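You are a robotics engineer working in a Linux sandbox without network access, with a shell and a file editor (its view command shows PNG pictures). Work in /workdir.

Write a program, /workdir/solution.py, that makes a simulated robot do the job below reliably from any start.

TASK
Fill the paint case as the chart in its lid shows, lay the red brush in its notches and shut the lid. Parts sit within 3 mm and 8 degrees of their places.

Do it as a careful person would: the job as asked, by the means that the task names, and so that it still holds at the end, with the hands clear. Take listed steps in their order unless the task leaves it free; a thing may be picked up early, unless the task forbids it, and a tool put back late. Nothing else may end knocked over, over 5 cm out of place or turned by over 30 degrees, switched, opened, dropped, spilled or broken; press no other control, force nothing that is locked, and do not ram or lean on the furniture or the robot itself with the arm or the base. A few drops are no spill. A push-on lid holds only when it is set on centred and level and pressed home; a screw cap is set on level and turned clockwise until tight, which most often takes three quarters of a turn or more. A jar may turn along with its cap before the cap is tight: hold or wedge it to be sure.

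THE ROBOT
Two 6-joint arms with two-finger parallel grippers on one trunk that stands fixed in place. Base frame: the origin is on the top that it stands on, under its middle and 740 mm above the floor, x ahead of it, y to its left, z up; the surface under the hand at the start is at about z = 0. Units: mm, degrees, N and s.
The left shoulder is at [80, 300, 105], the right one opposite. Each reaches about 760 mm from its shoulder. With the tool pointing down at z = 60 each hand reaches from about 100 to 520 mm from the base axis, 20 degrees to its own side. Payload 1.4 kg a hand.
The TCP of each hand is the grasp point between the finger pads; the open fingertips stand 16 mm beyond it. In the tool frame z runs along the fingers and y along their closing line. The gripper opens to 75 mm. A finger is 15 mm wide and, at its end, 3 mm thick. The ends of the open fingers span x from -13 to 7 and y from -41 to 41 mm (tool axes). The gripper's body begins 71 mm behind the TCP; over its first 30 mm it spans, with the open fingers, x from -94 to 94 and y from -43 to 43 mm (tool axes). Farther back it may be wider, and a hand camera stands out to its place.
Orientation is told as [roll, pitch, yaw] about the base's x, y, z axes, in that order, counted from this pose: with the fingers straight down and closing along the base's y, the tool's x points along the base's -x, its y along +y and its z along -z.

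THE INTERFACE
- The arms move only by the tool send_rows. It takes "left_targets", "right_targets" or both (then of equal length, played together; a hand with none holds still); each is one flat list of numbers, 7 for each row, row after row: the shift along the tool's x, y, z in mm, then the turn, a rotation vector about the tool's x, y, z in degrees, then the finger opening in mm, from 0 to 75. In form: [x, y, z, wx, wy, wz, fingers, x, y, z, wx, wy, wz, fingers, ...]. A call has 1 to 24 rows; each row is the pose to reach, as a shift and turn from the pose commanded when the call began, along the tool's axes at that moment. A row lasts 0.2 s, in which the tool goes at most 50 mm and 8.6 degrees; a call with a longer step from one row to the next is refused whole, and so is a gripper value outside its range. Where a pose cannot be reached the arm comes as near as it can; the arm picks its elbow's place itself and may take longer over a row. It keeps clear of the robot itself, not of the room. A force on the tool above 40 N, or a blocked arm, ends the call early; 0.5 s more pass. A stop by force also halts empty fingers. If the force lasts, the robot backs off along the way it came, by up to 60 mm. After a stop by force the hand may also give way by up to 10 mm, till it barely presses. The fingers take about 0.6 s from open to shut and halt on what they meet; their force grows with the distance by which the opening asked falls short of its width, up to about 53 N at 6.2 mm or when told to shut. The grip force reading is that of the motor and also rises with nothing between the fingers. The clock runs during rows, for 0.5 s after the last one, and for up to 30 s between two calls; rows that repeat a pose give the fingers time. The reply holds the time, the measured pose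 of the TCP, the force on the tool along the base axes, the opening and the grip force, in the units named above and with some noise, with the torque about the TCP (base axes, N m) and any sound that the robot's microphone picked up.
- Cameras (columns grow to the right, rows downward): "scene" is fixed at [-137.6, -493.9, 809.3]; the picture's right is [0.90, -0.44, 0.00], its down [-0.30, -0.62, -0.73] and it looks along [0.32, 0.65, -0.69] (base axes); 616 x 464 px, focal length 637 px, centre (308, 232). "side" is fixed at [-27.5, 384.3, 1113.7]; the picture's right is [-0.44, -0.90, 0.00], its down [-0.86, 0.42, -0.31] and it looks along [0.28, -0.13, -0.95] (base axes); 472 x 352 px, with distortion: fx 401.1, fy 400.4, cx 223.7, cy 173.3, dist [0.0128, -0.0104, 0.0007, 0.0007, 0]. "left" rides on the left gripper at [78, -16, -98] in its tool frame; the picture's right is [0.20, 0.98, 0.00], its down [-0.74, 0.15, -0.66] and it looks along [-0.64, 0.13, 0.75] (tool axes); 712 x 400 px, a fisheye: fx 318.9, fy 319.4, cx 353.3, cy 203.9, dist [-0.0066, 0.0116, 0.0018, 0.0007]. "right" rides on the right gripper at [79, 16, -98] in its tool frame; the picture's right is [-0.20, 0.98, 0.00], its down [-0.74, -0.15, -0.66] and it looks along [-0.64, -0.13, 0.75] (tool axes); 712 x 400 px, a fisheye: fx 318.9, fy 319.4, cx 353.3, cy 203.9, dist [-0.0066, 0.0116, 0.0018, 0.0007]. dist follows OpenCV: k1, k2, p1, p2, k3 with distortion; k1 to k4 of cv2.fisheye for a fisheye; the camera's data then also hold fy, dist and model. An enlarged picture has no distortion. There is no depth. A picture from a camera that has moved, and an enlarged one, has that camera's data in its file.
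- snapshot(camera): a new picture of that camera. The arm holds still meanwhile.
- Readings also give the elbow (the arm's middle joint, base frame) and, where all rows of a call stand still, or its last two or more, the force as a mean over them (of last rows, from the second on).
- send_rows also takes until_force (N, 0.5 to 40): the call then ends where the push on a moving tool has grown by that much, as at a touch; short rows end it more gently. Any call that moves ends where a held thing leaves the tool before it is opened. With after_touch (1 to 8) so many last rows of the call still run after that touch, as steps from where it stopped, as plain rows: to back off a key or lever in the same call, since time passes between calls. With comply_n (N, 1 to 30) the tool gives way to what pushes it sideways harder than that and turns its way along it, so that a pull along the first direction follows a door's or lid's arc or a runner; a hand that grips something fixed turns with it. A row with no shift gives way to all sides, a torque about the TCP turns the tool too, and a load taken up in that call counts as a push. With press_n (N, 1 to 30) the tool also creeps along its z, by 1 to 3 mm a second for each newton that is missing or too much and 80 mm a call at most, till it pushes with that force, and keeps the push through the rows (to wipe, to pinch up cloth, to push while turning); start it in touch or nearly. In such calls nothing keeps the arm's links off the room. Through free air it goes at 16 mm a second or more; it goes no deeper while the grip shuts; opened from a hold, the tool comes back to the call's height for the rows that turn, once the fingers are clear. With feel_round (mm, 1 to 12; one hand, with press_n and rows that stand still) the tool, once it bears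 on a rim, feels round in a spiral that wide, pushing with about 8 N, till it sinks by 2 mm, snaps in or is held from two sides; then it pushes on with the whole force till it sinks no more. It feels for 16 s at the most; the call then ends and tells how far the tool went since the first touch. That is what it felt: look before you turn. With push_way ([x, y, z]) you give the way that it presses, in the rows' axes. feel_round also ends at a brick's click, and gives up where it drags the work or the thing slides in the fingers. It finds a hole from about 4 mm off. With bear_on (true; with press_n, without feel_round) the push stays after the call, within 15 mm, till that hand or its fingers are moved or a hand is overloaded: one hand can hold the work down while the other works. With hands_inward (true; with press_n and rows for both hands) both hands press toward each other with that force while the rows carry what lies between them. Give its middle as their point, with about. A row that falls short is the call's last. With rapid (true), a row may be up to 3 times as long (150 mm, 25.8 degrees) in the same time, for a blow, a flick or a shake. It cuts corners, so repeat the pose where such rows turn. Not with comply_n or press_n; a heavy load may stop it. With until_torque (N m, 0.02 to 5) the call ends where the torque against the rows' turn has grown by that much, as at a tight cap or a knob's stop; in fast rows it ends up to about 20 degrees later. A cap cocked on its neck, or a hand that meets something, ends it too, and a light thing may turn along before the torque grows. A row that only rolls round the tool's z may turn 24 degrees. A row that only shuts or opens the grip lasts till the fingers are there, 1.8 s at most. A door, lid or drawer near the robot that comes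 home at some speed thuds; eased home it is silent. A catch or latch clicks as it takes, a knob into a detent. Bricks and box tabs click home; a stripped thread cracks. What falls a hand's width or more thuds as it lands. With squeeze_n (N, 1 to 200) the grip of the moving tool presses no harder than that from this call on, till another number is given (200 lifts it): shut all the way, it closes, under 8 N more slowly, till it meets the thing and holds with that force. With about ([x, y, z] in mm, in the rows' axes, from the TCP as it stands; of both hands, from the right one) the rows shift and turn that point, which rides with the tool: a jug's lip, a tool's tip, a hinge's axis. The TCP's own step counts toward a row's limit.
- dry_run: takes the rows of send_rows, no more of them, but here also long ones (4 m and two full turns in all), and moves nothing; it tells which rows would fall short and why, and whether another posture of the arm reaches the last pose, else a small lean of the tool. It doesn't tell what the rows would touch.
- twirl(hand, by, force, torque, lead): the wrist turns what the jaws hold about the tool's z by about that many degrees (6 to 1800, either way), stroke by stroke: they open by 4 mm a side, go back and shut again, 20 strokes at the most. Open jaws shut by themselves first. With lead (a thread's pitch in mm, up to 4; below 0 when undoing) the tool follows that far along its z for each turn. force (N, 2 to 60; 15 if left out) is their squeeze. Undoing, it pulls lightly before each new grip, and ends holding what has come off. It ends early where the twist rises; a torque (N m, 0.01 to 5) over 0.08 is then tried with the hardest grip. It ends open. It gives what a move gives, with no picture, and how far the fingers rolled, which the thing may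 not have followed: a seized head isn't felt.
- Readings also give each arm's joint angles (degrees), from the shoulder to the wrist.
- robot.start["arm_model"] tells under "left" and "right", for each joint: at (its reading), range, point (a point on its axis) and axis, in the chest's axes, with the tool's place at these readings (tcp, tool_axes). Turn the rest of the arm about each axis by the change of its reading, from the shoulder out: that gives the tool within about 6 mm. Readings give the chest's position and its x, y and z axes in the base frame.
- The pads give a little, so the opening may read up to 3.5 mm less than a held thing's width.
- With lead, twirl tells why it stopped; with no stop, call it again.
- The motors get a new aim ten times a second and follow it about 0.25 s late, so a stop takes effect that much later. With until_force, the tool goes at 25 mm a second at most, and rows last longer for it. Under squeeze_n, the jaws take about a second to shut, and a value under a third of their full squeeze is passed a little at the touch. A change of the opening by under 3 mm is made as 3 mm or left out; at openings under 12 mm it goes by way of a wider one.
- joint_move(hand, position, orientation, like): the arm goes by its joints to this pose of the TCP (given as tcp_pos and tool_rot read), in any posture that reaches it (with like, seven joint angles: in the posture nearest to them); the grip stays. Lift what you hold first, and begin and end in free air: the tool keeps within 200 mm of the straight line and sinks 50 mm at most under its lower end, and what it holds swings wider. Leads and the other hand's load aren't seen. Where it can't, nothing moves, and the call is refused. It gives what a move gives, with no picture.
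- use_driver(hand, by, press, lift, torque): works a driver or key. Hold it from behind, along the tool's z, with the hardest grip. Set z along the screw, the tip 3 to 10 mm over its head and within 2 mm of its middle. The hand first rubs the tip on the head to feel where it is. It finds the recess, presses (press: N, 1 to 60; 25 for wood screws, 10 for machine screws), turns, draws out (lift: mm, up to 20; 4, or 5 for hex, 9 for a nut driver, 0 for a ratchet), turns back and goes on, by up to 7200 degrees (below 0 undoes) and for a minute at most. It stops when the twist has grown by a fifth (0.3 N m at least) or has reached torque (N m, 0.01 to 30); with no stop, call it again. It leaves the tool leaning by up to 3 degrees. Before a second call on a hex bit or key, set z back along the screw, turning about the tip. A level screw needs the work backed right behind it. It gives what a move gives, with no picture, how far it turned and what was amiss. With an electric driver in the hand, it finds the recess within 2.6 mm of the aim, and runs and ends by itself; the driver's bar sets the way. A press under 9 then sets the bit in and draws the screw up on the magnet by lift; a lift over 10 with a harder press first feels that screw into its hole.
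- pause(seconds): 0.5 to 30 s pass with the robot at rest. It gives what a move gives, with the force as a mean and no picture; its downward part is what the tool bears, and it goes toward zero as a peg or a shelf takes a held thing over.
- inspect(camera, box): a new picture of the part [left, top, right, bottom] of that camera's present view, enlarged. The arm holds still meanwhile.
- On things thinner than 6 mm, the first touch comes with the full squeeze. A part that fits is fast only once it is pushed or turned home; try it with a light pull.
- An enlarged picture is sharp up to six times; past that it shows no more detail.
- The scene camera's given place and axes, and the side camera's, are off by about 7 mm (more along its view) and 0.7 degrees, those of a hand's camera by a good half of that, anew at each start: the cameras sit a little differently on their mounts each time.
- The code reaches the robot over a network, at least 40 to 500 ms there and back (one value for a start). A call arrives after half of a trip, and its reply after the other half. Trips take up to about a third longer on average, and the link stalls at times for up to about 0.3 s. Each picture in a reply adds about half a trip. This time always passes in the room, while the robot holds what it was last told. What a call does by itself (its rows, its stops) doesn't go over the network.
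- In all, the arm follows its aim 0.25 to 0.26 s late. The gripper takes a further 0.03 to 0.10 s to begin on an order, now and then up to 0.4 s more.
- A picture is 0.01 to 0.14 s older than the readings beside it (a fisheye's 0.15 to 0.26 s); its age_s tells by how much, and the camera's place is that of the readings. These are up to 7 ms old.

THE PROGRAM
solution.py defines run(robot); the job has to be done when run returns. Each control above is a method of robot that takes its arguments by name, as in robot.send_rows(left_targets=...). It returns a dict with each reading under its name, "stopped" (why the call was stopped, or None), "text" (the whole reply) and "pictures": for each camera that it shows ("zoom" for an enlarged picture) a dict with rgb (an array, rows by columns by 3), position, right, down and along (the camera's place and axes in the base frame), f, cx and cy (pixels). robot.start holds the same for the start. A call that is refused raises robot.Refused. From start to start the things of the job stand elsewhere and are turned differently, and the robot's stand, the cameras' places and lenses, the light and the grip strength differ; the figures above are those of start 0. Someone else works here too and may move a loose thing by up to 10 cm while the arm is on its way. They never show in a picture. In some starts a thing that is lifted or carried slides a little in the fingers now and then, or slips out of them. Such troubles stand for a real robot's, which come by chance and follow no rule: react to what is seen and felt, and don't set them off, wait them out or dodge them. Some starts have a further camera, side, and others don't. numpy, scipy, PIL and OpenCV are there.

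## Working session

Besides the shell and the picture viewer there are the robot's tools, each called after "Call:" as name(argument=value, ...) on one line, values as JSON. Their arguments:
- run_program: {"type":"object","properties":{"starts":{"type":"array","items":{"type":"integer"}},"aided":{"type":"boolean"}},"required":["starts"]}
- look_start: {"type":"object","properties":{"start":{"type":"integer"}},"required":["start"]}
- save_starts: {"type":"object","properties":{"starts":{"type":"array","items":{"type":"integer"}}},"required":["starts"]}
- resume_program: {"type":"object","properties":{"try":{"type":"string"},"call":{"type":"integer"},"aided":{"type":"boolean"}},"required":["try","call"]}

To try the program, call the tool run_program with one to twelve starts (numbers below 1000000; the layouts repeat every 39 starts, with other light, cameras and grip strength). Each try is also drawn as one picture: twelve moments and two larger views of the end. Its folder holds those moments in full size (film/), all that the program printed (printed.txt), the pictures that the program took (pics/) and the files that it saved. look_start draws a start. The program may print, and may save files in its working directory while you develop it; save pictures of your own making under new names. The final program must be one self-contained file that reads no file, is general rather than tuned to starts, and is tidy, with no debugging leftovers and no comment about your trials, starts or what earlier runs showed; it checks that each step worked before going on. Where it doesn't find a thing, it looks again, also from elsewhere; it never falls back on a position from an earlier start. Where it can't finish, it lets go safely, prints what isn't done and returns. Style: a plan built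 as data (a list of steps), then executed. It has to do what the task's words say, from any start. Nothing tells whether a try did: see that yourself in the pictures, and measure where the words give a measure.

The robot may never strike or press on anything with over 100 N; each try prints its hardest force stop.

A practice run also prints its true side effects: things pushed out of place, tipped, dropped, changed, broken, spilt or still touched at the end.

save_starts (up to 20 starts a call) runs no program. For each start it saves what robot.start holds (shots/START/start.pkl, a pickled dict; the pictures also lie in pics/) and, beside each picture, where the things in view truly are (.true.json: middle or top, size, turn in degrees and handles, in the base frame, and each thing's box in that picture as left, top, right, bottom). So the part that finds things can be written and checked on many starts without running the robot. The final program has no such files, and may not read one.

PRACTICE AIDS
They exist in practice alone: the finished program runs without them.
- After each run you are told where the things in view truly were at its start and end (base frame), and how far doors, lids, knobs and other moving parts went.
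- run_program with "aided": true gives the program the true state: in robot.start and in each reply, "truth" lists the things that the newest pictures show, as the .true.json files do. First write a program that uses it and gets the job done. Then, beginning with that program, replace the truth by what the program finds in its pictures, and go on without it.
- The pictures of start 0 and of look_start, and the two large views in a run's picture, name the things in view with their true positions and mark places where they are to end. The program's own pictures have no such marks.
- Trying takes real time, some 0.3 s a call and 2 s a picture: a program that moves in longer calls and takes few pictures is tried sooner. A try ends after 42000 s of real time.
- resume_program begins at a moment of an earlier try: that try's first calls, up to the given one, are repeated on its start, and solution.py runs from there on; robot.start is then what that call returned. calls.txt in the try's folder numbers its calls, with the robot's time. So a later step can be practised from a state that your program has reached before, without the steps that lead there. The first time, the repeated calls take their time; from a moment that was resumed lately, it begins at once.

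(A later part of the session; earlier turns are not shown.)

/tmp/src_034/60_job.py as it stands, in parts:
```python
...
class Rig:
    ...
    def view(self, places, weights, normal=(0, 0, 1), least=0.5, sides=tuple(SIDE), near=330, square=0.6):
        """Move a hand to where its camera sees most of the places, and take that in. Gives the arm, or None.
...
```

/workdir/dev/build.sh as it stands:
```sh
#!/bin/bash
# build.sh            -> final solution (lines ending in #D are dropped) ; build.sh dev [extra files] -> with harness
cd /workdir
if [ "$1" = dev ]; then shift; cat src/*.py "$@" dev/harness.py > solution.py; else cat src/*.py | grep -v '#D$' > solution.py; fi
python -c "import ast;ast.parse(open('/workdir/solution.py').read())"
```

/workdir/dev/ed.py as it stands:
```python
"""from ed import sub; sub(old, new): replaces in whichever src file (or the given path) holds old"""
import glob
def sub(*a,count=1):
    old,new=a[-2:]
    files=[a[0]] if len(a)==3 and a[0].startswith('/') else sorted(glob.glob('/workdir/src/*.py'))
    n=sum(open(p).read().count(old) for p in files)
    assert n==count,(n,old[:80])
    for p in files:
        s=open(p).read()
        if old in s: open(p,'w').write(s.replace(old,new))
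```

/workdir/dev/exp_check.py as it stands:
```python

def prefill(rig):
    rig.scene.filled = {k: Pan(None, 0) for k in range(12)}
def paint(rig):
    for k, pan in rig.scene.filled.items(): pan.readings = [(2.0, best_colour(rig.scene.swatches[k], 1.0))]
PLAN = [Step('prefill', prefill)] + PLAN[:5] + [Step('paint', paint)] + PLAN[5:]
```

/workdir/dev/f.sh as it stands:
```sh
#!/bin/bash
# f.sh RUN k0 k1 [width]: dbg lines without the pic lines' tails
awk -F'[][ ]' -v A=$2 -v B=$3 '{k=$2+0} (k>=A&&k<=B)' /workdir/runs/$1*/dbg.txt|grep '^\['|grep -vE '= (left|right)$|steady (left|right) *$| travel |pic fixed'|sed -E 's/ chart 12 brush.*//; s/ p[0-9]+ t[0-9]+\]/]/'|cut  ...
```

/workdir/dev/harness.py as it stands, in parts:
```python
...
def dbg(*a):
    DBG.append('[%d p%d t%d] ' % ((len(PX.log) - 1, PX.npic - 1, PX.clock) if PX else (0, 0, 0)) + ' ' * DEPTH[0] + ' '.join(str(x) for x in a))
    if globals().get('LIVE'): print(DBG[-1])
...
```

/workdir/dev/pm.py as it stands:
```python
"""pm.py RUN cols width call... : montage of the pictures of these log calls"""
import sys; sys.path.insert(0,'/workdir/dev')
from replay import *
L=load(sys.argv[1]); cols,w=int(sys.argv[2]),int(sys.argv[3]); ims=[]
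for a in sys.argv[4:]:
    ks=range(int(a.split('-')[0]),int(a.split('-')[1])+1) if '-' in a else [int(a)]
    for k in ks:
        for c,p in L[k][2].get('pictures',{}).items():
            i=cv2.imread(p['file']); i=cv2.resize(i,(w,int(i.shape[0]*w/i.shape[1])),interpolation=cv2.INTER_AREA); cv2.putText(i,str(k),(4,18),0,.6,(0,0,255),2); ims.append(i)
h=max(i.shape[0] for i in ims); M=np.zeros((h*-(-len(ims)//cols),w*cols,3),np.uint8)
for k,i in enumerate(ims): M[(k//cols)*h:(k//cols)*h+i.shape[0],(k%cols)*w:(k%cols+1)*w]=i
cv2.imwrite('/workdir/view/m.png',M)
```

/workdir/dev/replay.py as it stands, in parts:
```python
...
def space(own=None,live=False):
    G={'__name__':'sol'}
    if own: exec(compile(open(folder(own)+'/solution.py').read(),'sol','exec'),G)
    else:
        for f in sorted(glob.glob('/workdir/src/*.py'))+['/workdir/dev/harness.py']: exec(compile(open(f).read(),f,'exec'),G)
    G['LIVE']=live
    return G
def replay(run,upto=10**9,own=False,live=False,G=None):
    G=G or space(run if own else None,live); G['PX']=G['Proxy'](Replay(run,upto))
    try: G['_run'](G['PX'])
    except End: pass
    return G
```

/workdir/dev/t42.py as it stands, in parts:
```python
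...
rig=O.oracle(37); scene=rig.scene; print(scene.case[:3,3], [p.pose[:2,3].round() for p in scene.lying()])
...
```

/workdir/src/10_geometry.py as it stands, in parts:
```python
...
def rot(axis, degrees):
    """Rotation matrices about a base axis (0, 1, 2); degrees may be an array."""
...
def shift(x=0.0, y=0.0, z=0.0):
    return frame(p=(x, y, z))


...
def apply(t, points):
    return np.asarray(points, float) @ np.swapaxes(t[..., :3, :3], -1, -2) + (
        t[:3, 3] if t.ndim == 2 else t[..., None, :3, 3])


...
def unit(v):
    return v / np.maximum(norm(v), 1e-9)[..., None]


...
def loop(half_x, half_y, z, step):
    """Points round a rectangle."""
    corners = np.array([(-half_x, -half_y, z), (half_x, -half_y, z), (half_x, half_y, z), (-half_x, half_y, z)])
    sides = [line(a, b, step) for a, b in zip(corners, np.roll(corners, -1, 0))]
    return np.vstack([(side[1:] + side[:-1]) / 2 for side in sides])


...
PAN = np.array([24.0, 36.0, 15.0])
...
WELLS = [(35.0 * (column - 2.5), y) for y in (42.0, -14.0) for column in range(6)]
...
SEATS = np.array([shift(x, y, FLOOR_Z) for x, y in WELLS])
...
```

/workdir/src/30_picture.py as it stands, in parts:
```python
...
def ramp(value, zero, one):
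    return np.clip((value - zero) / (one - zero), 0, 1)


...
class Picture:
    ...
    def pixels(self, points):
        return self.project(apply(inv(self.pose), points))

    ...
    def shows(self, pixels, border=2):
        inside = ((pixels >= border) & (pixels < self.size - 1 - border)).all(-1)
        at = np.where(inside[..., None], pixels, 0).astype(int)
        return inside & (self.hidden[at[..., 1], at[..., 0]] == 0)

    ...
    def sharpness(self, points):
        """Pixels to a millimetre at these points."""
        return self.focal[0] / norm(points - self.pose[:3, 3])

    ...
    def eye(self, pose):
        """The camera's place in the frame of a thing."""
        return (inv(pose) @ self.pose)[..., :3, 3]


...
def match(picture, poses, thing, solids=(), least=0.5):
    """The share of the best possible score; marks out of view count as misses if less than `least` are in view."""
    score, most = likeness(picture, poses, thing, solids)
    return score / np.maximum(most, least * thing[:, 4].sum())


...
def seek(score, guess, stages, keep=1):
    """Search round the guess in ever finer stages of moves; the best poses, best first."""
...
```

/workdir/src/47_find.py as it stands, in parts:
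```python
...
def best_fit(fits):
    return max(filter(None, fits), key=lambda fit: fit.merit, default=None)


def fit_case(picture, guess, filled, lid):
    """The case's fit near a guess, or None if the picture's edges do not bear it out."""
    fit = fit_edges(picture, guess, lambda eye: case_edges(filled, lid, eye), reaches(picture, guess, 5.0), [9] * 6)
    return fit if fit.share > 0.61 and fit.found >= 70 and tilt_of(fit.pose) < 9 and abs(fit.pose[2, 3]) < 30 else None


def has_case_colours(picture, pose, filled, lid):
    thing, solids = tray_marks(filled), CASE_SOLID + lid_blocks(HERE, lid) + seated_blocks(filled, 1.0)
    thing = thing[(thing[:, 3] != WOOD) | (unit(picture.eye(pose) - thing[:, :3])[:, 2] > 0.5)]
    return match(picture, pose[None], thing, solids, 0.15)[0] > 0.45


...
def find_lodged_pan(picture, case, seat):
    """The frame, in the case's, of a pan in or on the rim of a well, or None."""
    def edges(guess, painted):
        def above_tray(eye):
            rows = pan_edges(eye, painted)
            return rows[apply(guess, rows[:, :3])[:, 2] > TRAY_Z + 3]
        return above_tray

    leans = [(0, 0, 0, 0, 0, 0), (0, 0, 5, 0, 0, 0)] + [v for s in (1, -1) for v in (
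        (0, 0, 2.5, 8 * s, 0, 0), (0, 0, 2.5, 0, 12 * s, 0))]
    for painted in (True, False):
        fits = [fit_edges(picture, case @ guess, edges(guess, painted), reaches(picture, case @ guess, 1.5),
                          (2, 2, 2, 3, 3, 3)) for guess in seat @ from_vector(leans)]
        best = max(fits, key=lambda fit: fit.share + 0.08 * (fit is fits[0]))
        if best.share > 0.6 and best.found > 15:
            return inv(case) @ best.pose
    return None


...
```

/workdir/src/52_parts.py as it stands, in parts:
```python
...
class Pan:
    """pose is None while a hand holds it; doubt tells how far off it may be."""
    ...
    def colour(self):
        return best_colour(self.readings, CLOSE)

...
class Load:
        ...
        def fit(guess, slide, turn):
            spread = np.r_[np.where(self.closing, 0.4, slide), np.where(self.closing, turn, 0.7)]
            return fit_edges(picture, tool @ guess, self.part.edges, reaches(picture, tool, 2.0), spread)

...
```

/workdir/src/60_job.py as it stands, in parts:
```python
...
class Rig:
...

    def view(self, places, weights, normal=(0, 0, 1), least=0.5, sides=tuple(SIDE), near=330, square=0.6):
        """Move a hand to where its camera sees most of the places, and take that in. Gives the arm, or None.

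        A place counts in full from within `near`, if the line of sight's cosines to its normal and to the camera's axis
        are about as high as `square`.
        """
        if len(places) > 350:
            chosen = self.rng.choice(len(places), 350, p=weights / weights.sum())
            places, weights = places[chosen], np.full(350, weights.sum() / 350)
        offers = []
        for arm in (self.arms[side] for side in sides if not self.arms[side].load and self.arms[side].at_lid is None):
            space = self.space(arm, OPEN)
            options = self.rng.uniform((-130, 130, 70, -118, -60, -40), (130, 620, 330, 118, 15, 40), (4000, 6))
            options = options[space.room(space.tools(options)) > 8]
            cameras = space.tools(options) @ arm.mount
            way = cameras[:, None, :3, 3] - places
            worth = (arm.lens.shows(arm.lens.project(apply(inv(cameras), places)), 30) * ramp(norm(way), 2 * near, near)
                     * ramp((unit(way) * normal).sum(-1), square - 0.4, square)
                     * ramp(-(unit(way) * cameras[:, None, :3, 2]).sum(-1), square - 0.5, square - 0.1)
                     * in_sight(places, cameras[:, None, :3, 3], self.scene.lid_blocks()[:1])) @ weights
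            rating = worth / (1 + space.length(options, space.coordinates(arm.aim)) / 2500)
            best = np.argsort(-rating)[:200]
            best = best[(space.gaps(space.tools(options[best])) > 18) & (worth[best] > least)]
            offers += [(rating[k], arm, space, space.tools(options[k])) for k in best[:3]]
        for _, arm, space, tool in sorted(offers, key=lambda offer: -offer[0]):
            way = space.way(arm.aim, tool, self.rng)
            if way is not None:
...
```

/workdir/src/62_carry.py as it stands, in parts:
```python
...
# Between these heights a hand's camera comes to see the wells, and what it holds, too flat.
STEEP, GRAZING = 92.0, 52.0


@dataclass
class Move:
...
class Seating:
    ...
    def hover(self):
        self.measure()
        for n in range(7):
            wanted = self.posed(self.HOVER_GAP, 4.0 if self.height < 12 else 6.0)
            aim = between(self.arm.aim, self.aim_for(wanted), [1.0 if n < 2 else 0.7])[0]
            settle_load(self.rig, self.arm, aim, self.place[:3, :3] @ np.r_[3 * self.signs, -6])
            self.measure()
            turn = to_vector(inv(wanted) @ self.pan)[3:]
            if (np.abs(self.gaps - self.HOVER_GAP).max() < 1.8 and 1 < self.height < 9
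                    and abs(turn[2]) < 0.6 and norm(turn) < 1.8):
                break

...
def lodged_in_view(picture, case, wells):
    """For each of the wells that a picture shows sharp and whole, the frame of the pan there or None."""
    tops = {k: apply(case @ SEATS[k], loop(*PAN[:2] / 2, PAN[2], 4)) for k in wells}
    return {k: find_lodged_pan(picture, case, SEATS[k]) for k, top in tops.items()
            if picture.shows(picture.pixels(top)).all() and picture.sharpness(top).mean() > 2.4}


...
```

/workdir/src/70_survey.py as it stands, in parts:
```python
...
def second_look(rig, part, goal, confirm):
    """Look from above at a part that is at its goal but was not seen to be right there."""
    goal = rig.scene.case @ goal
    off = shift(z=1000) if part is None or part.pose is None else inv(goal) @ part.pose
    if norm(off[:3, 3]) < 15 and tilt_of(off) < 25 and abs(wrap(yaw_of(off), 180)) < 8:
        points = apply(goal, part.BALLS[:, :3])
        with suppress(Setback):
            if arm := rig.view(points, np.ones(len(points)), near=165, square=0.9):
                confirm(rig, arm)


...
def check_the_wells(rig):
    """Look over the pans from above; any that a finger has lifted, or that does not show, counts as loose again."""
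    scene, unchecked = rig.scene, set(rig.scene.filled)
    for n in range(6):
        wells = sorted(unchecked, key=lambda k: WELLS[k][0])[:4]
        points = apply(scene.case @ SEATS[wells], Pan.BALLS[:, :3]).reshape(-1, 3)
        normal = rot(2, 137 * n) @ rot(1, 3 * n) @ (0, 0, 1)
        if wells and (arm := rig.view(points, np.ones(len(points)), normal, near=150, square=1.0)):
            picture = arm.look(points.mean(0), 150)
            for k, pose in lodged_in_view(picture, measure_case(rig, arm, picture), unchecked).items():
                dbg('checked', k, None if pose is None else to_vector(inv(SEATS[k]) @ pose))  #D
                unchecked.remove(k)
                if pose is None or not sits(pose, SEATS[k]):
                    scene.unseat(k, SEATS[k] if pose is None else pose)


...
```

```bash
cd /workdir/dev; cat > /tmp/e5.py <<'E'
from ed import sub
sub('''    """For each of the wells that a picture shows sharp and whole, the frame of the pan there or None."""
    tops = {k: apply(case @ SEATS[k], loop(*PAN[:2] / 2, PAN[2], 4)) for k in wells}
    return {k: find_lodged_pan(picture, case, SEATS[k]) for k, top in tops.items()
            if picture.shows(picture.pixels(top)).all() and picture.sharpness(top).mean() > 2.4}
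''','''    """For each of the wells that a picture shows sharp, whole and aslant, the frame of the pan there or None."""
    tops = {k: apply(case @ SEATS[k], loop(*PAN[:2] / 2, PAN[2], 4)) for k in wells}
    return {k: find_lodged_pan(picture, case, SEATS[k]) for k, top in tops.items()
            if picture.shows(picture.pixels(top)).mean() > 0.9 and picture.sharpness(top).mean() > 2.1
            and 0.55 < unit(picture.eye(case @ SEATS[k]))[2] < ASLANT + 0.1}
''')
sub('''STEEP, GRAZING = 92.0, 52.0
''','''STEEP, GRAZING = 92.0, 52.0
# A pan's lean does not show from straight above, but from a line of sight that rises by this much.
ASLANT = 0.8
''')
sub('''near=330, square=0.6):''','''near=330, square=0.6, most=1.0):''')
sub('''        are about as high as `square`.
''','''        are about as high as `square`, the first no higher than `most`.
''')
sub('''                     * ramp((unit(way) * normal).sum(-1), square - 0.4, square)
''','''                     * ramp(facing, square - 0.4, square) * ramp(facing, most + 0.1, most)
''')
sub('''            way = cameras[:, None, :3, 3] - places
''','''            way = cameras[:, None, :3, 3] - places
            facing = (unit(way) * normal).sum(-1)
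''')
sub('''            if arm := rig.view(points, np.ones(len(points)), near=165, square=0.9):
''','''            most = ASLANT if isinstance(part, Pan) else 1.0
            if arm := rig.view(points, np.ones(len(points)), near=165, square=0.9, most=most):
''')
sub('''    """Look from above at a part that is at its goal but was not seen to be right there."""''','''    """Look from elsewhere at a part that is at its goal but was not seen to be right there."""''')
sub('''    """Look over the pans from above; any that a finger has lifted, or that does not show, counts as loose again."""''',
'''    """Look over the pans; any that a finger has lifted, or that does not show, counts as loose again."""''')
sub('''    for n in range(6):
        wells = sorted(unchecked, key=lambda k: WELLS[k][0])[:4]
        points = apply(scene.case @ SEATS[wells], Pan.BALLS[:, :3]).reshape(-1, 3)
        normal = rot(2, 137 * n) @ rot(1, 3 * n) @ (0, 0, 1)
        if wells and (arm := rig.view(points, np.ones(len(points)), normal, near=150, square=1.0)):
''','''    for n in range(7):
        wells = sorted(unchecked, key=lambda k: WELLS[k][0] * (-1) ** n)[:4]
        points = apply(scene.case @ SEATS[wells], Pan.BALLS[:, :3]).reshape(-1, 3)
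        if wells and (arm := rig.view(points, np.ones(len(points)), near=170, square=0.95, most=ASLANT)):
''')
sub('''        (0, 0, 2.5, 8 * s, 0, 0), (0, 0, 2.5, 0, 12 * s, 0))]''','''        (0, 0, 2.5, 8 * s, 0, 0), (0, 0, 2.5, 0, 12 * s, 0), (-2 * s, 0, 3.3, 0, 16 * s, 0))]''')
E
PYTHONPATH=. python /tmp/e5.py; cd ..; dev/build.sh dev dev/exp_check.py
```

```text
(no output)
```

Call:
resume_program(try="034_start119", call=450, aided=true)

```text
start 119: the program ran to its end; ended at 1982 s after 498 calls; force stops 0; side effects: none; picture: runs/037_start119/film.png
truly, at the start (base frame, mm): paint case middle [242.0, 110.0, 9.0], turned -126.0 degrees; paint pan middle [-110.0, -28.0, 8.0], turned -140.0 degrees; paint pan middle [166.0, -50.0, 8.0], turned 24.0 degrees; paint pan middle [501.0, 393.0, 8.0], turned 77.0 degrees; paint pan middle [15.0, -98.0, 8.0], turned 43.0 degrees; paint pan middle [478.0, 454.0, 8.0], turned -42.0 degrees; paint pan middle [439.0, 100.0, 8.0], turned 79.0 degrees; paint pan middle [295.0, 330.0, 8.0], turned 22.0 degrees; paint pan middle [106.0, -24.0, 8.0], turned -20.0 degrees; paint pan middle [21.0, 89.0, 8.0], turned -78.0 degrees; paint pan middle [232.0, -270.0, 8.0], turned 102.0 degrees; paint pan middle [532.0, 340.0, 8.0], turned 176.0 degrees; paint pan middle [354.0, 431.0, 8.0], turned 83.0 degrees; watercolour brush middle [194.0, -160.0, 18.0], turned -132.0 degrees; brush rest middle [194.0, -160.0, 10.0], turned -132.0 degrees; paint case lid middle [342.0, 38.0, 84.0], turned to 112.0 degrees (shut 0.0, open 112.0)
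truly, at the end (base frame, mm): paint case middle [241.0, 112.0, 9.0], turned -125.0 degrees; paint pan middle [323.0, 160.0, 14.0], turned -125.0 degrees; paint pan middle [303.0, 132.0, 14.0], turned -124.0 degrees; paint pan middle [283.0, 103.0, 14.0], turned 55.0 degrees; paint pan middle [264.0, 74.0, 14.0], turned 55.0 degrees; paint pan middle [244.0, 46.0, 14.0], turned -125.0 degrees; paint pan middle [223.0, 17.0, 14.0], turned -124.0 degrees; paint pan middle [277.0, 193.0, 14.0], turned 55.0 degrees; paint pan middle [257.0, 164.0, 14.0], turned -124.0 degrees; paint pan middle [238.0, 136.0, 16.0], turned -125.0 degrees; paint pan middle [218.0, 106.0, 14.0], turned -125.0 degrees; paint pan middle [197.0, 78.0, 14.0], turned -125.0 degrees; paint pan middle [177.0, 49.0, 14.0], turned 55.0 degrees; watercolour brush middle [194.0, -160.0, 18.0], turned -132.0 degrees; brush rest middle [194.0, -160.0, 10.0], turned -132.0 degrees; paint case lid middle [342.0, 41.0, 84.0], turned to 112.0 degrees (shut 0.0, open 112.0)
truly, parts that move: paint case lid turns from 0 (shut) to 112 (open) degrees: 112 at the start, 27.7 to 112 on the way, 112 at the end
fill well 3 of the front row: the pan was not where it had been
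fill well 3 of the front row: the pan was not where it had been
fill well 3 of the front row: the pan was not where it had been
fill well 3 of the front row: the pan was not where it had been
fill well 3 of the front row: it is not found, or no hand can take it
fill well 3 of the front row: it is not found, or no hand can take it
fill well 3 of the front row: it is not found, or no hand can take it
fill well 3 of the front row: the pan was not where it had been
fill well 3 of the front row: it is not found, or no hand can take it
fill well 3 of the front row: it is not found, or no hand can take it
Not done: fill well 3 of the front row; lay the brush in its notches; shut the lid
calls 494 pics 257 clock 1981.8 real 1347 robot 957
```

```bash
cd /workdir; grep -E 'attempt|checked|lodged|paint gap|!!|laid|pick |gaps' runs/037_start119/dbg.txt | cut -c1-120 | tail -n +8| head -60
```

```text
[24 p20 t980] attempt fetch out pans from behind the lid 
[24 p20 t980] attempt check that every pan sits
[31 p24 t998]  checked 2 [ 0.2 -0.3 -0.7 -1.5 -0.7 -0.2]
[31 p24 t998]  checked 3 [ 0.3  0.  -0.7 -1.1 -0.6  0.1]
[31 p24 t998]  checked 4 [ 0.   0.4 -1.4 -0.9  1.4 -0.3]
[31 p24 t998]  checked 5 [ 0.5  0.6 -1.4 -1.   1.9  0.3]
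[31 p24 t998]  checked 10 [ 0.3  0.1 -1.5  0.1  1.5  0.4]
[31 p24 t998]  checked 11 [ 0.3  0.4 -1.   0.3  1.4  0.4]
[34 p26 t1003]  checked 0 [ 0.6  1.2 -1.6 -0.9  1.2 -0.1]
[34 p26 t1003]  checked 6 [-0.2  0.3 -0.2  0.1  1.   0.4]
[34 p26 t1003]  checked 7 [-0.5  0.  -0.1 -0.1  2.2  0.6]
[34 p26 t1003]  checked 8 [-1.9  0.   2.3 -0.4 16.6 -0.1]
[37 p28 t1009]  checked 1 [ 0.2 -0.3 -0.3 -0.6 -0.2  0.5]
[37 p28 t1009]  checked 9 [-0.5  0.4 -0.4  0.   1.5  0.5]
[37 p28 t1009] attempt fill well 3 of the front row
[37 p28 t1009]   pick pan(240 143 8 y-124 t17) Move(25.6 left w36 (1 0 25 y180 t10) ->(232 340 0 y-112 t0))
[41 p30 t1021]    !! Moved the pan was not where it had been
[56 p41 t1076] attempt fill well 3 of the front row
[56 p41 t1076]   pick pan(224 129 22 y60 t5) Move(25.8 left w36 (1 0 25 y180 t10) ->(207 310 0 y25 t0))
[60 p43 t1091]    !! Moved the pan was not where it had been
[76 p54 t1146] attempt fill well 3 of the front row
[76 p54 t1146]   pick pan(212 94 23 y53 t7) Move(25.5 left w36 (1 -0 24 y-0 t0) ->(221 340 0 y90 t0))
[79 p56 t1156]    !! Moved the pan was not where it had been
[79 p56 t1156] attempt fill well 3 of the front row
[137 p84 t1284]  pick pan(508 284 0 y129 t0) Move(22.8 left w36 (3 -0 24 y-0 t10) ->(224 129 6 y55 t0))
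[140 p85 t1291]   !! Moved the pan was not where it had been
[140 p85 t1291] attempt fill well 3 of the front row
[203 p116 t1417] attempt fill well 3 of the front row
[265 p146 t1542] attempt fill well 3 of the front row
[326 p175 t1668] attempt fill well 3 of the front row
[357 p192 t1723]    pick pan(262 -46 0 y32 t0) Move(23.1 right w24 (-0 -1 24 y90 t10) ->(207 -277 0 y-170 t0))
[361 p194 t1729]     !! Moved the pan was not where it had been
[369 p195 t1747] attempt fill well 3 of the front row
[431 p226 t1866] attempt fill well 3 of the front row
[492 p256 t1977] attempt draw the hands back
```

```bash
cd /workdir; dev/f.sh 037_start119 37 80 150 | head -50; OMP_NUM_THREADS=1 python dev/pm.py 37_119 3 520 39 41 60
```

```text
[37]  checked 1 [ 0.2 -0.3 -0.3 -0.6 -0.2  0.5]
[37]  checked 9 [-0.5  0.4 -0.4  0.   1.5  0.5]
[37] attempt fill well 3 of the front row
[37]  look_where_it_fell 
[37]  move_aside pan(240 143 8 y-124 t17) = Move(25.6 left w36 (1 0 25 y180 t10) ->(232 340 0 y-112 t0))
[37]  put_aside pan(240 143 8 y-124 t17) Move(25.6 left w36 (1 0 25 y180 t10) ->(232 340 0 y-112 t0))
[37]   pick pan(240 143 8 y-124 t17) Move(25.6 left w36 (1 0 25 y180 t10) ->(232 340 0 y-112 t0))
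[40]    pic left case ('0.89', (10, 2)) pans 1 as 0
[41]    !! Moved the pan was not where it had been
[41]  look_where_it_fell
[41]   view 230 0.9
[43]    pic left case ('0.91', (9, 2)) pans 0 as 0
[44]   fallen? 0.97 (214 115 -9 y56 t5) None
[44]   fallen? 0.89 (215 114 -8 y56 t5) None
[44]   fallen? 0.88 (212 114 -12 y57 t1) None
[44]   fallen? 0.88 (214 115 -7 y53 t13) None
[44]   fallen? 0.78 (213 111 5 y-124 t4) None
[44]   fallen? 0.73 (213 114 1 y-124 t4) None
[45]   fallen? 0.97 (213 114 -11 y56 t4) None
[45]   fallen? 0.97 (213 115 -11 y56 t5) None
[45]   fallen? 0.96 (213 114 -10 y56 t5) None
[45]   fallen? 0.94 (213 115 -10 y54 t11) None
[45]   fallen? 0.72 (221 114 9 y54 t22) None
[45]   fallen? 0.69 (218 115 12 y-123 t15) None
[45]   fallen? 0.68 (214 113 9 y-126 t10) None
[45]   view 230 0.9
[47]    pic left case ('0.77', (10, 2)) pans 0 as 0
[48]   fallen? 0.84 (220 112 4 y56 t1) None
[48]   fallen? 0.78 (224 108 -2 y57 t2) None
[48]   fallen? 0.78 (224 107 -3 y57 t2) None
[48]   fallen? 0.77 (221 110 3 y55 t7) None
[48]   fallen? 0.73 (220 112 4 y57 t2) None
[48]   fallen? 0.65 (201 82 3 y56 t1) None
[48]   fallen? 0.64 (202 79 0 y56 t1) None
[48]   fallen? 0.64 (201 82 3 y56 t1) None
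[48]   fallen? 0.63 (205 69 4 y-123 t4) None
[48]   fallen? 0.63 (201 81 2 y56 t0) None
[48]   fallen? 0.63 (204 69 3 y-121 t6) None
[48]   fallen? 0.63 (205 69 4 y-123 t4) None
[49]   fallen? 0.86 (226 104 -6 y57 t3) None
[49]   fallen? 0.85 (226 104 -6 y57 t3) None
[49]   fallen? 0.85 (226 104 -6 y57 t3) None
[49]   fallen? 0.68 (220 113 21 y-126 t8) None
[49]   fallen? 0.64 (219 115 22 y-125 t5) None
[49]   fallen? 0.64 (219 119 11 y66 t21) None
[49]   view 230 0.9
[51]    pic left case ('0.75', (11, 2)) pans 0 as 0
[52]   fallen? 0.76 (218 114 6 y56 t1) None
[52]   fallen? 0.75 (218 114 6 y56 t1) None
[52]   fallen? 0.75 (218 114 6 y56 t1) None
```

```bash
cd /workdir/dev; cat > t63.py <<'E'
from replay import *
G=replay('37_119',40,own=True)
sc=G['RIG'].scene; np.set_printoptions(precision=2,suppress=True)
print('pan',sc.pans[0].readings)
for k in (7,8,9): print(k,[(round(s,1),c.round(2).tolist()) for s,c in sc.swatches[k]][:7], 'best',G['best_colour'](sc.swatches[k],1.0))
print([ (k,p.colour.round(2).tolist()) for k,p in sc.filled.items()])
E
OMP_NUM_THREADS=1 python t63.py;  grep -n 'pic ' ../runs/037_start119/dbg.txt | head -24 | cut -c1-110
```

```text
pan [(2.0, array([0.56, 0.52, 0.53]))]
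7 [(np.float64(1.9), [0.38, 0.22, 0.14]), (np.float64(0.3), [0.21, 0.49, 0.16]), (np.float64(0.8), [0.19, 0.51, 0.15]), (np.float64(0.7), [0.2, 0.52, 0.15]), (np.float64(0.9), [0.39, 0.22, 0.13]), (np.float64(1.4), [0.19, 0.52, 0.15]), (np.float64(1.4), [0.21, 0.52, 0.17])] best [0.2  0.52 0.17]
8 [(np.float64(1.9), [0.56, 0.52, 0.53]), (np.float64(0.3), [0.37, 0.22, 0.14]), (np.float64(0.8), [0.39, 0.22, 0.14]), (np.float64(0.9), [0.56, 0.52, 0.53]), (np.float64(1.4), [0.39, 0.22, 0.13]), (np.float64(1.4), [0.4, 0.23, 0.15]), (np.float64(1.4), [0.42, 0.28, 0.23])] best [0.4  0.23 0.15]
9 [(np.float64(1.9), [0.18, 0.17, 0.17]), (np.float64(0.3), [0.54, 0.5, 0.5]), (np.float64(0.8), [0.56, 0.51, 0.52]), (np.float64(0.9), [0.16, 0.14, 0.14]), (np.float64(1.4), [0.57, 0.53, 0.54]), (np.float64(1.4), [0.57, 0.53, 0.54]), (np.float64(1.4), [0.59, 0.55, 0.55])] best [0.56 0.52 0.53]
[(0, [0.97, 0.42, 0.07]), (1, [0.77, 0.13, 0.13]), (2, [0.78, 0.14, 0.13]), (3, [0.41, 0.24, 0.54]), (4, [0.2, 0.34, 0.73]), (5, [0.65, 0.44, 0.26]), (6, [0.12, 0.55, 0.56]), (7, [0.38, 0.22, 0.14]), (9, [0.18, 0.17, 0.17]), (10, [1.11, 1.03, 0.99]), (11, [0.66, 0.45, 0.28])]
3:[0 p0 t937]  pic fixed case None pans 0 as 0 chart 0 brush - 
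4:[0 p0 t937]  pic fixed case None pans 0 as 0 chart 0 brush - 
5:[0 p0 t937]  pic left case ('0.62', (35, 4)) pans 0 as 0 chart 8 brush - [-0.   0.3  0.4  1.4  1.6  0. ]
6:[0 p0 t937]  pic right case None pans 0 as 0 chart 8 brush - [0. 0. 0. 0. 0. 0.]
9:[3 p1 t947]   pic fixed case ('0.88', (7, 0)) pans 0 as 0 chart 8 brush - 
10:[4 p2 t947]   pic fixed case ('0.78', (30, 0)) pans 0 as 0 chart 8 brush - 
11:[5 p3 t947]   pic fixed case None pans 0 as 0 chart 8 brush - 
12:[6 p4 t947]   pic fixed case None pans 0 as 0 chart 8 brush - 
13:[7 p5 t947]   pic fixed case ('0.92', (8, 0)) pans 0 as 0 chart 8 brush - 
14:[8 p6 t947]   pic fixed case None pans 0 as 0 chart 8 brush - 
15:[9 p7 t947]   pic fixed case ('0.95', (8, 0)) pans 0 as 0 chart 8 brush - 
16:[10 p8 t947]   pic fixed case None pans 0 as 0 chart 8 brush - 
17:[11 p9 t947]   pic fixed case ('0.87', (8, 1)) pans 0 as 0 chart 12 brush - 
18:[12 p10 t947]   pic fixed case ('0.97', (8, 1)) pans 0 as 0 chart 12 brush - 
19:[13 p11 t947]   pic fixed case ('0.96', (8, 1)) pans 0 as 0 chart 12 brush - 
20:[14 p12 t947]   pic fixed case None pans 0 as 0 chart 12 brush - 
21:[15 p13 t947]   pic fixed case None pans 0 as 0 chart 12 brush - 
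22:[16 p14 t947]   pic fixed case ('0.96', (8, 1)) pans 0 as 0 chart 12 brush - 
23:[17 p15 t947]   pic fixed case None pans 0 as 0 chart 12 brush - 
24:[18 p16 t947]   pic fixed case None pans 0 as 0 chart 12 brush - 
25:[19 p17 t947]   pic fixed case None pans 0 as 0 chart 12 brush - 
26:[20 p18 t947]   pic fixed case ('0.88', (30, 0)) pans 0 as 0 chart 12 brush - 
29:[22 p19 t975]   pic right case ('0.66', (23, 4)) pans 0 as 0 chart 12 brush - [ 1.5 -1.7  0.7  3.2 -2.4 -3.
34:[24 p20 t980]   pic right case ('0.70', (25, 2)) pans 0 as 0 chart 12 brush (15, 2) [ 1.7 -1.4  0.7  3.1 -2
```

```bash
cd /workdir; cat > dev/t64.py <<'E'
import glob,re,numpy as np
for d in sorted(glob.glob('runs/03[1-4]_*')):
    F=[];H=[]
    for l in open(d+'/dbg.txt'):
        m=re.match(r"\[(\d+) .*pic (\w+) case \('([\d.]+)', \((\d+), (-?\d+)\)",l)
        if m: (F if m[2]=='fixed' else H).append((int(m[1]),float(m[3]),int(m[4]),int(m[5])))
    med=np.median([h[2] for h in H])
    print(d[5:],'fixed',len(F),[f for f in F if f[2]>22][:5],'hand',len(H),'med',med,[h for h in H if h[2]>max(26,med+14)][:5])
E
python dev/t64.py | cut -c1-220
```

```text
031_start41 fixed 10 [] hand 77 med 11.0 []
031_start53 fixed 13 [(0, 0.83, 26, 0), (11, 0.97, 23, -1), (80, 0.96, 25, -2)] hand 60 med 5.0 []
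031_start81 fixed 4 [] hand 64 med 17.0 []
032_start102 fixed 6 [(6, 0.94, 23, 0)] hand 51 med 15.0 []
032_start41 fixed 10 [] hand 56 med 8.0 []
032_start53 fixed 28 [(0, 0.83, 26, 0), (11, 0.97, 23, -1), (86, 0.97, 24, -1), (134, 0.99, 26, 0), (135, 0.97, 24, -1)] hand 96 med 5.0 []
032_start56 fixed 6 [(13, 0.82, 26, -1), (16, 0.78, 24, -1)] hand 67 med 21.0 []
032_start57 fixed 1 [] hand 50 med 18.0 []
032_start62 fixed 0 [] hand 56 med 3.0 []
033_start113 fixed 6 [(5, 0.86, 26, 1)] hand 46 med 5.0 []
033_start115 fixed 5 [] hand 44 med 4.0 [(330, 0.83, 31, -3)]
033_start46 fixed 3 [] hand 48 med 3.0 []
033_start60 fixed 8 [] hand 47 med 4.0 []
033_start61 fixed 5 [] hand 33 med 12.0 []
033_start64 fixed 14 [] hand 68 med 7.0 []
033_start65 fixed 6 [] hand 54 med 2.5 []
033_start83 fixed 11 [] hand 49 med 6.0 []
033_start92 fixed 9 [(3, 0.98, 39, 0), (4, 0.9, 41, 0), (8, 0.95, 31, 0), (11, 0.93, 30, 0), (13, 0.96, 30, 0)] hand 55 med 4.0 []
033_start95 fixed 5 [] hand 41 med 21.0 []
034_start100 fixed 3 [] hand 45 med 12.0 []
034_start103 fixed 2 [(0, 0.81, 32, 178), (3, 0.82, 32, 178)] hand 1 med 13.0 []
034_start117 fixed 7 [] hand 46 med 6.0 []
034_start118 fixed 0 [] hand 58 med 14.0 []
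034_start119 fixed 5 [] hand 58 med 9.0 []
034_start120 fixed 0 [] hand 62 med 17.0 []
034_start121 fixed 7 [(3, 0.83, 25, -180), (14, 0.92, 25, -179), (15, 0.71, 24, -180), (17, 0.74, 26, 180)] hand 13 med 29.0 []
034_start123 fixed 10 [(4, 0.79, 27, 180), (6, 0.71, 28, 180), (7, 0.75, 27, 180), (8, 0.72, 27, 179), (13, 0.77, 30, 179)] hand 12 med 25.0 []
034_start125 fixed 5 [] hand 37 med 14.0 []
034_start126 fixed 7 [(3, 0.86, 28, 0), (4, 0.94, 27, 0), (5, 1.0, 33, 0), (6, 0.94, 27, 0), (7, 0.93, 27, 0)] hand 53 med 8.0 []
034_start127 fixed 9 [] hand 50 med 7.0 []
034_start134 fixed 6 [] hand 66 med 20.0 []
```

```bash
cd /workdir/dev; grep -n 'WELLS =' ../src/10_geometry.py; grep -n -A8 'class Fit' ../src/30_picture.py; grep -A4 'def merit' ../src/30_picture.py;  ./f.sh 033_start115 326 340 120 | head; cat > /tmp/e6.py <<'E'
from ed import sub
sub('''    starts = [*seek(score, guesses, stages, 4), *guesses[:len(guesses) == 1]]
    fits = [fit_case(picture, pose, filled, lid) for pose in starts]
    return best_fit(fit for fit in fits if fit and has_case_colours(picture, fit.pose, filled, lid))
''','''    def best_from(starts):
        fits = [fit_case(picture, pose, filled, lid) for pose in starts]
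        return best_fit(fit for fit in fits if fit and has_case_colours(picture, fit.pose, filled, lid))

    best = best_from([*seek(score, guesses, stages, 4), *guesses[:len(guesses) == 1]])
    if best is None or len(guesses) == 1:
        return best
    return best_fit([best, best_from(best.pose @ shift(x) for x in (-WELL_PITCH, WELL_PITCH))])
''')
sub('''    """Search for the case from a set of level guesses."""''','''    """Search for the case from a set of level guesses. A wide search may end one well off, so that is tried, too."""''')
E
PYTHONPATH=. python /tmp/e6.py
```

```text
121:WELLS = [(35.0 * (column - 2.5), y) for y in (42.0, -14.0) for column in range(6)]
251:class Fit:
252-    pose: np.ndarray
253-    found: float = 0.0
254-    shown: int = 0
255-    covariance: np.ndarray = None
256-
257-    @property
258-    def share(self):
259-        return self.found / max(self.shown, 1)
    def merit(self):
        return self.found * self.share


def fit_edges(picture, guess, edges_from, reaches, spread, prior=None):
[327]   confirm_seat right pan(481 14 7 y-91 t1) 8
[328]    lodged 2 [-0.6  0.3 -0.4 -0.5 -0.1  0.7]
[328]    lodged 3 [-0.2  0.4 -0.5 -0.1 -0.2 -0.3]
[328]    lodged 7 [-0.7  0.  -0.4 -0.   0.1 -0. ]
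[328]    lodged 8 [-0.2 -0.2 -0.3 -0.  -0.1 -0.2]
[328] attempt fill well 4 of the front row
[328]  look_where_it_fell 
[328]  pick pan(217 -327 0 y79 t0) Move(19.8 right w36 (-7 0 24 y180 t30) ->(481 -20 6 y89 t0))
[330]   pic right case ('0.83', (31, -3)) pans 4 as 3
[331]   colour [0.63 0.61 0.61] [0.53 0.51 0.51] 3.469303320383915
```

```bash
cd /workdir/dev; PYTHONPATH=. python - <<'E'
from ed import sub
sub('''WELLS = [(35.0 * (column - 2.5), y)''','''WELL_PITCH = 35.0
WELLS = [(WELL_PITCH * (column - 2.5), y)''')
E
cat > t65.py <<'E'
from replay import *
G=replay('37_119',20)
sc=G['RIG'].scene; np.set_printoptions(precision=2,suppress=True)
print('\n'.join(l[:70] for l in G['DBG'] if "case ('" in l))
for k in (8,): print(k,[(round(s,1),c.round(2).tolist()) for s,c in sc.swatches[k]][:7], 'best',G['best_colour'](sc.swatches[k],1.0))
E
OMP_NUM_THREADS=1 python t65.py
```

```text
DIVERGED at 10 snapshot inspect
Traceback (most recent call last):
  File "/workdir/dev/t65.py", line 5, in <module>
    for k in (8,): print(k,[(round(s,1),c.round(2).tolist()) for s,c in sc.swatches[k]][:7], 'best',G['best_colour'](sc.swatches[k],1.0))
                                                                                                    ~~~~~~~~~~~~~~~~^^^^^^^^^^^^^^^^^^^^
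  File "/workdir/src/52_parts.py", line 23, in best_colour
    sharpness, colours = map(np.array, zip(*readings))
    ^^^^^^^^^^^^^^^^^^
ValueError: not enough values to unpack (expected 2, got 0)
```

```bash
cd /workdir/dev; cat > t65.py <<'E'
from replay import *
G=replay('37_119',20)
print('\n'.join(l[:900] for l in G['DBG'][:12]))
E
OMP_NUM_THREADS=1 python t65.py; grep -n WELL_PITCH ../src/*.py
```

```text
DIVERGED at 10 snapshot inspect
[0 p0 t937] attempt note what the first pictures show
[0 p0 t937]  pic fixed case None pans 0 as 0 chart 0 brush - 
[0 p0 t937]  pic fixed case None pans 0 as 0 chart 0 brush - 
[0 p0 t937]  pic left case None pans 0 as 0 chart 0 brush - [0. 0. 0. 0. 0. 0.]
[0 p0 t937]  pic right case None pans 0 as 0 chart 0 brush - [0. 0. 0. 0. 0. 0.]
[0 p0 t937] attempt raise the hands
[2 p0 t947]  scan_fixed
[3 p1 t947]   pic fixed case None pans 0 as 0 chart 0 brush - 
[4 p2 t947]   pic fixed case None pans 0 as 0 chart 0 brush - 
[5 p3 t947]   pic fixed case None pans 0 as 0 chart 0 brush - 
[6 p4 t947]   pic fixed case None pans 0 as 0 chart 0 brush - 
[7 p5 t947]   pic fixed case None pans 0 as 0 chart 0 brush - 
../src/10_geometry.py:121:WELL_PITCH = 35.0
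../src/10_geometry.py:122:WELLS = [(WELL_PITCH * (column - 2.5), y) for y in (42.0, -14.0) for column in range(6)]
../src/47_find.py:71:    return best_fit([best, best_from(best.pose @ shift(x) for x in (-WELL_PITCH, WELL_PITCH))])
```

```bash
cd /workdir; dev/build.sh dev dev/exp_check.py; cd dev; cat > t65.py <<'E'
from replay import *
G=space(); exec(open('exp_check.py').read(),G)
replay('37_119',20,G=G)
sc=G['RIG'].scene; np.set_printoptions(precision=2,suppress=True)
print('\n'.join(l[:70] for l in G['DBG'] if "case ('" in l))
for k in (8,): print(k,[(round(s,1),c.round(2).tolist()) for s,c in sc.swatches[k]][:7], 'best',G['best_colour'](sc.swatches[k],1.0))
E
OMP_NUM_THREADS=1 python t65.py
```

```text
DIVERGED at 10 snapshot inspect
[0 p0 t937]  pic left case ('0.89', (16, 4)) pans 0 as 0 chart 6 brush
[3 p1 t947]   pic fixed case ('0.89', (7, 0)) pans 0 as 0 chart 6 brus
[4 p2 t947]   pic fixed case ('0.98', (7, 0)) pans 0 as 0 chart 6 brus
[9 p7 t947]   pic fixed case ('0.95', (8, 0)) pans 0 as 0 chart 6 brus
8 [(np.float64(2.0), [0.38, 0.22, 0.14])] best [0.38 0.22 0.14]
```

Call:
resume_program(try="034_start119", call=450, aided=true)

```text
start 119: the program ran to its end; ended at 1163 s after 120 calls; force stops 0; side effects: none; picture: runs/038_start119/film.png
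truly, at the start (base frame, mm): paint case middle [242.0, 110.0, 9.0], turned -126.0 degrees; paint pan middle [-110.0, -28.0, 8.0], turned -140.0 degrees; paint pan middle [166.0, -50.0, 8.0], turned 24.0 degrees; paint pan middle [501.0, 393.0, 8.0], turned 77.0 degrees; paint pan middle [15.0, -98.0, 8.0], turned 43.0 degrees; paint pan middle [478.0, 454.0, 8.0], turned -42.0 degrees; paint pan middle [439.0, 100.0, 8.0], turned 79.0 degrees; paint pan middle [295.0, 330.0, 8.0], turned 22.0 degrees; paint pan middle [106.0, -24.0, 8.0], turned -20.0 degrees; paint pan middle [21.0, 89.0, 8.0], turned -78.0 degrees; paint pan middle [232.0, -270.0, 8.0], turned 102.0 degrees; paint pan middle [532.0, 340.0, 8.0], turned 176.0 degrees; paint pan middle [354.0, 431.0, 8.0], turned 83.0 degrees; watercolour brush middle [194.0, -160.0, 18.0], turned -132.0 degrees; brush rest middle [194.0, -160.0, 10.0], turned -132.0 degrees; paint case lid middle [342.0, 38.0, 84.0], turned to 112.0 degrees (shut 0.0, open 112.0)
truly, at the end (base frame, mm): paint case middle [242.0, 110.0, 9.0], turned -126.0 degrees; paint pan middle [326.0, 157.0, 14.0], turned -126.0 degrees; paint pan middle [305.0, 129.0, 14.0], turned -125.0 degrees; paint pan middle [285.0, 101.0, 14.0], turned 54.0 degrees; paint pan middle [264.0, 72.0, 14.0], turned 55.0 degrees; paint pan middle [244.0, 44.0, 14.0], turned -126.0 degrees; paint pan middle [223.0, 15.0, 14.0], turned -125.0 degrees; paint pan middle [280.0, 190.0, 14.0], turned 54.0 degrees; paint pan middle [259.0, 162.0, 14.0], turned -125.0 degrees; paint pan middle [239.0, 134.0, 14.0], turned 54.0 degrees; paint pan middle [219.0, 105.0, 14.0], turned -125.0 degrees; paint pan middle [198.0, 77.0, 14.0], turned -126.0 degrees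; paint pan middle [178.0, 48.0, 14.0], turned 54.0 degrees; watercolour brush middle [193.0, 145.0, 15.0], turned -126.0 degrees; brush rest middle [194.0, -160.0, 10.0], turned -132.0 degrees; paint case lid middle [240.0, 111.0, 25.0], turned to -0.0 degrees (shut 0.0, open 112.0)
truly, parts that move: paint case lid turns from 0 (shut) to 112 (open) degrees: 112 at the start, -0 to 112 on the way, -0 at the end
The case is filled, the brush laid in and the lid shut.
calls 116 pics 55 clock 1162.5 real 270 robot 210
```

```bash
cd /workdir; grep -E 'attempt|checked|lodged|paint gap|!!|laid|pick |gaps|view' runs/038_start119/dbg.txt | cut -c1-120 | tail -n +8| head -60
```

```text
[20 p17 t961]  view
[22 p18 t967] attempt see how much room there is
[22 p18 t967] attempt fetch out pans from behind the lid 
[22 p18 t967] attempt check that every pan sits
[22 p18 t967]  view 170 0.9 0.8
[25 p20 t973]  view 170 0.9 0.8
[29 p22 t983]  checked 8 [-3.  -0.1  3.   1.6 16.4  0.2]
[29 p22 t983]  checked 9 [ 0.2  0.9  0.4  1.6 -1.   0.7]
[29 p22 t983]  checked 10 [ 0.3 -0.8 -1.1  0.2  1.1  0.1]
[29 p22 t983]  checked 11 [ 0.2 -0.3 -0.3  0.3  0.5  0.3]
[29 p22 t983]  view 170 0.9 0.8
[32 p24 t989]  checked 0 [ 0.6  1.3 -1.4 -0.2  1.4  0.3]
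[32 p24 t989]  checked 6 [-0.4 -0.1 -0.2  0.1  1.4  0.4]
[32 p24 t989]  checked 7 [ 0.  -0.1 -0.7  0.1  1.9  0.6]
[32 p24 t989]  view 170 0.9 0.8
[35 p26 t997]  checked 3 [-0.3 -0.  -0.2 -0.5  0.6  0.5]
[35 p26 t997]  checked 4 [-0.2 -0.  -0.5 -0.9 -0.  -0.1]
[35 p26 t997]  checked 5 [ 0.5  0.4 -0.9 -0.8 -0.2  0.3]
[35 p26 t997]  view 170 0.9 0.8
[38 p28 t1005]  checked 1 [ 0.2 -0.5 -0.1 -0.9 -0.2  0.3]
[38 p28 t1005]  checked 2 [ 0.2  0.9 -1.3 -0.6  0.6 -0.2]
[38 p28 t1005] attempt fill well 3 of the front row
[38 p28 t1005]  view 165 0.9 0.8
[41 p30 t1010]   lodged 8 [-2.5  0.1  2.6  1.1 16.3  1. ]
[41 p30 t1010]   !! Setback the pan does not sit in its well
[41 p30 t1010]  pick pan(236 138 9 y-125 t16) Move(25.1 left w36 (-1 0 25 y-0 t10) ->(234 136 6 y-126 t0))
[56 p35 t1048]   gaps [-1.5 -1.8] h 26.2 pan [-2.4 -2.1 25.5  0.   3.4  1.1] held [-3.   0.2 24. ] 
[58 p36 t1054]   gaps [1.6 3.3] h 5.2 pan [ 1.1  2.6  7.8  4.4 -5.7 -0.4] held [-3.5  0.1 24.3] 
[60 p37 t1057]   gaps [2.1 3. ] h 6.5 pan [ 1.5  2.4  9.   4.6 -4.9  0.1] held [-2.   0.1 22.7] 
[63 p38 t1061]   gaps [0.4 0.3] h -2.0 pan [-0.3 -0.3  0.8  5.2 -5.6  0.1] held [-2.   0.1 22.7] sunk
[65 p39 t1066]   gaps [0.4 0.2] h -5.4 pan [-0.1 -0.4 -5.3 -0.1 -0.7 -0.1] held [-2.   0.1 22.7] sunk
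[68 p40 t1070]    lodged 1 [ 0.2 -0.1 -0.7 -0.8  0.1  0.6]
[68 p40 t1070]    lodged 9 [ 0.2  0.3  0.2 -0.1 -1.2  0.4]
[68 p40 t1070]    lodged 10 [ 0.5 -0.1 -1.4 -0.3  2.3 -0.1]
[68 p40 t1070]    lodged 8 [-0.5  0.1 -0.7  0.7  2.   0.1]
[68 p40 t1070] attempt lay the brush in its notches
[68 p40 t1070]  pick brush(191 -157 18 y-132 t0) Move(20.1 left w9 (-16 -3 11 y180 t17) ->(189 148 15 y-126 t0))
[95 p51 t1112]    laid [ -0.1 -57.8  14.2   0.1  -0.1  -0. ] [ -0.3 -57.9  14.7   0.    0.1   0. ]
[95 p51 t1112] attempt shut the lid
[112 p53 t1153]  view
[114 p54 t1158] attempt draw the hands back
```

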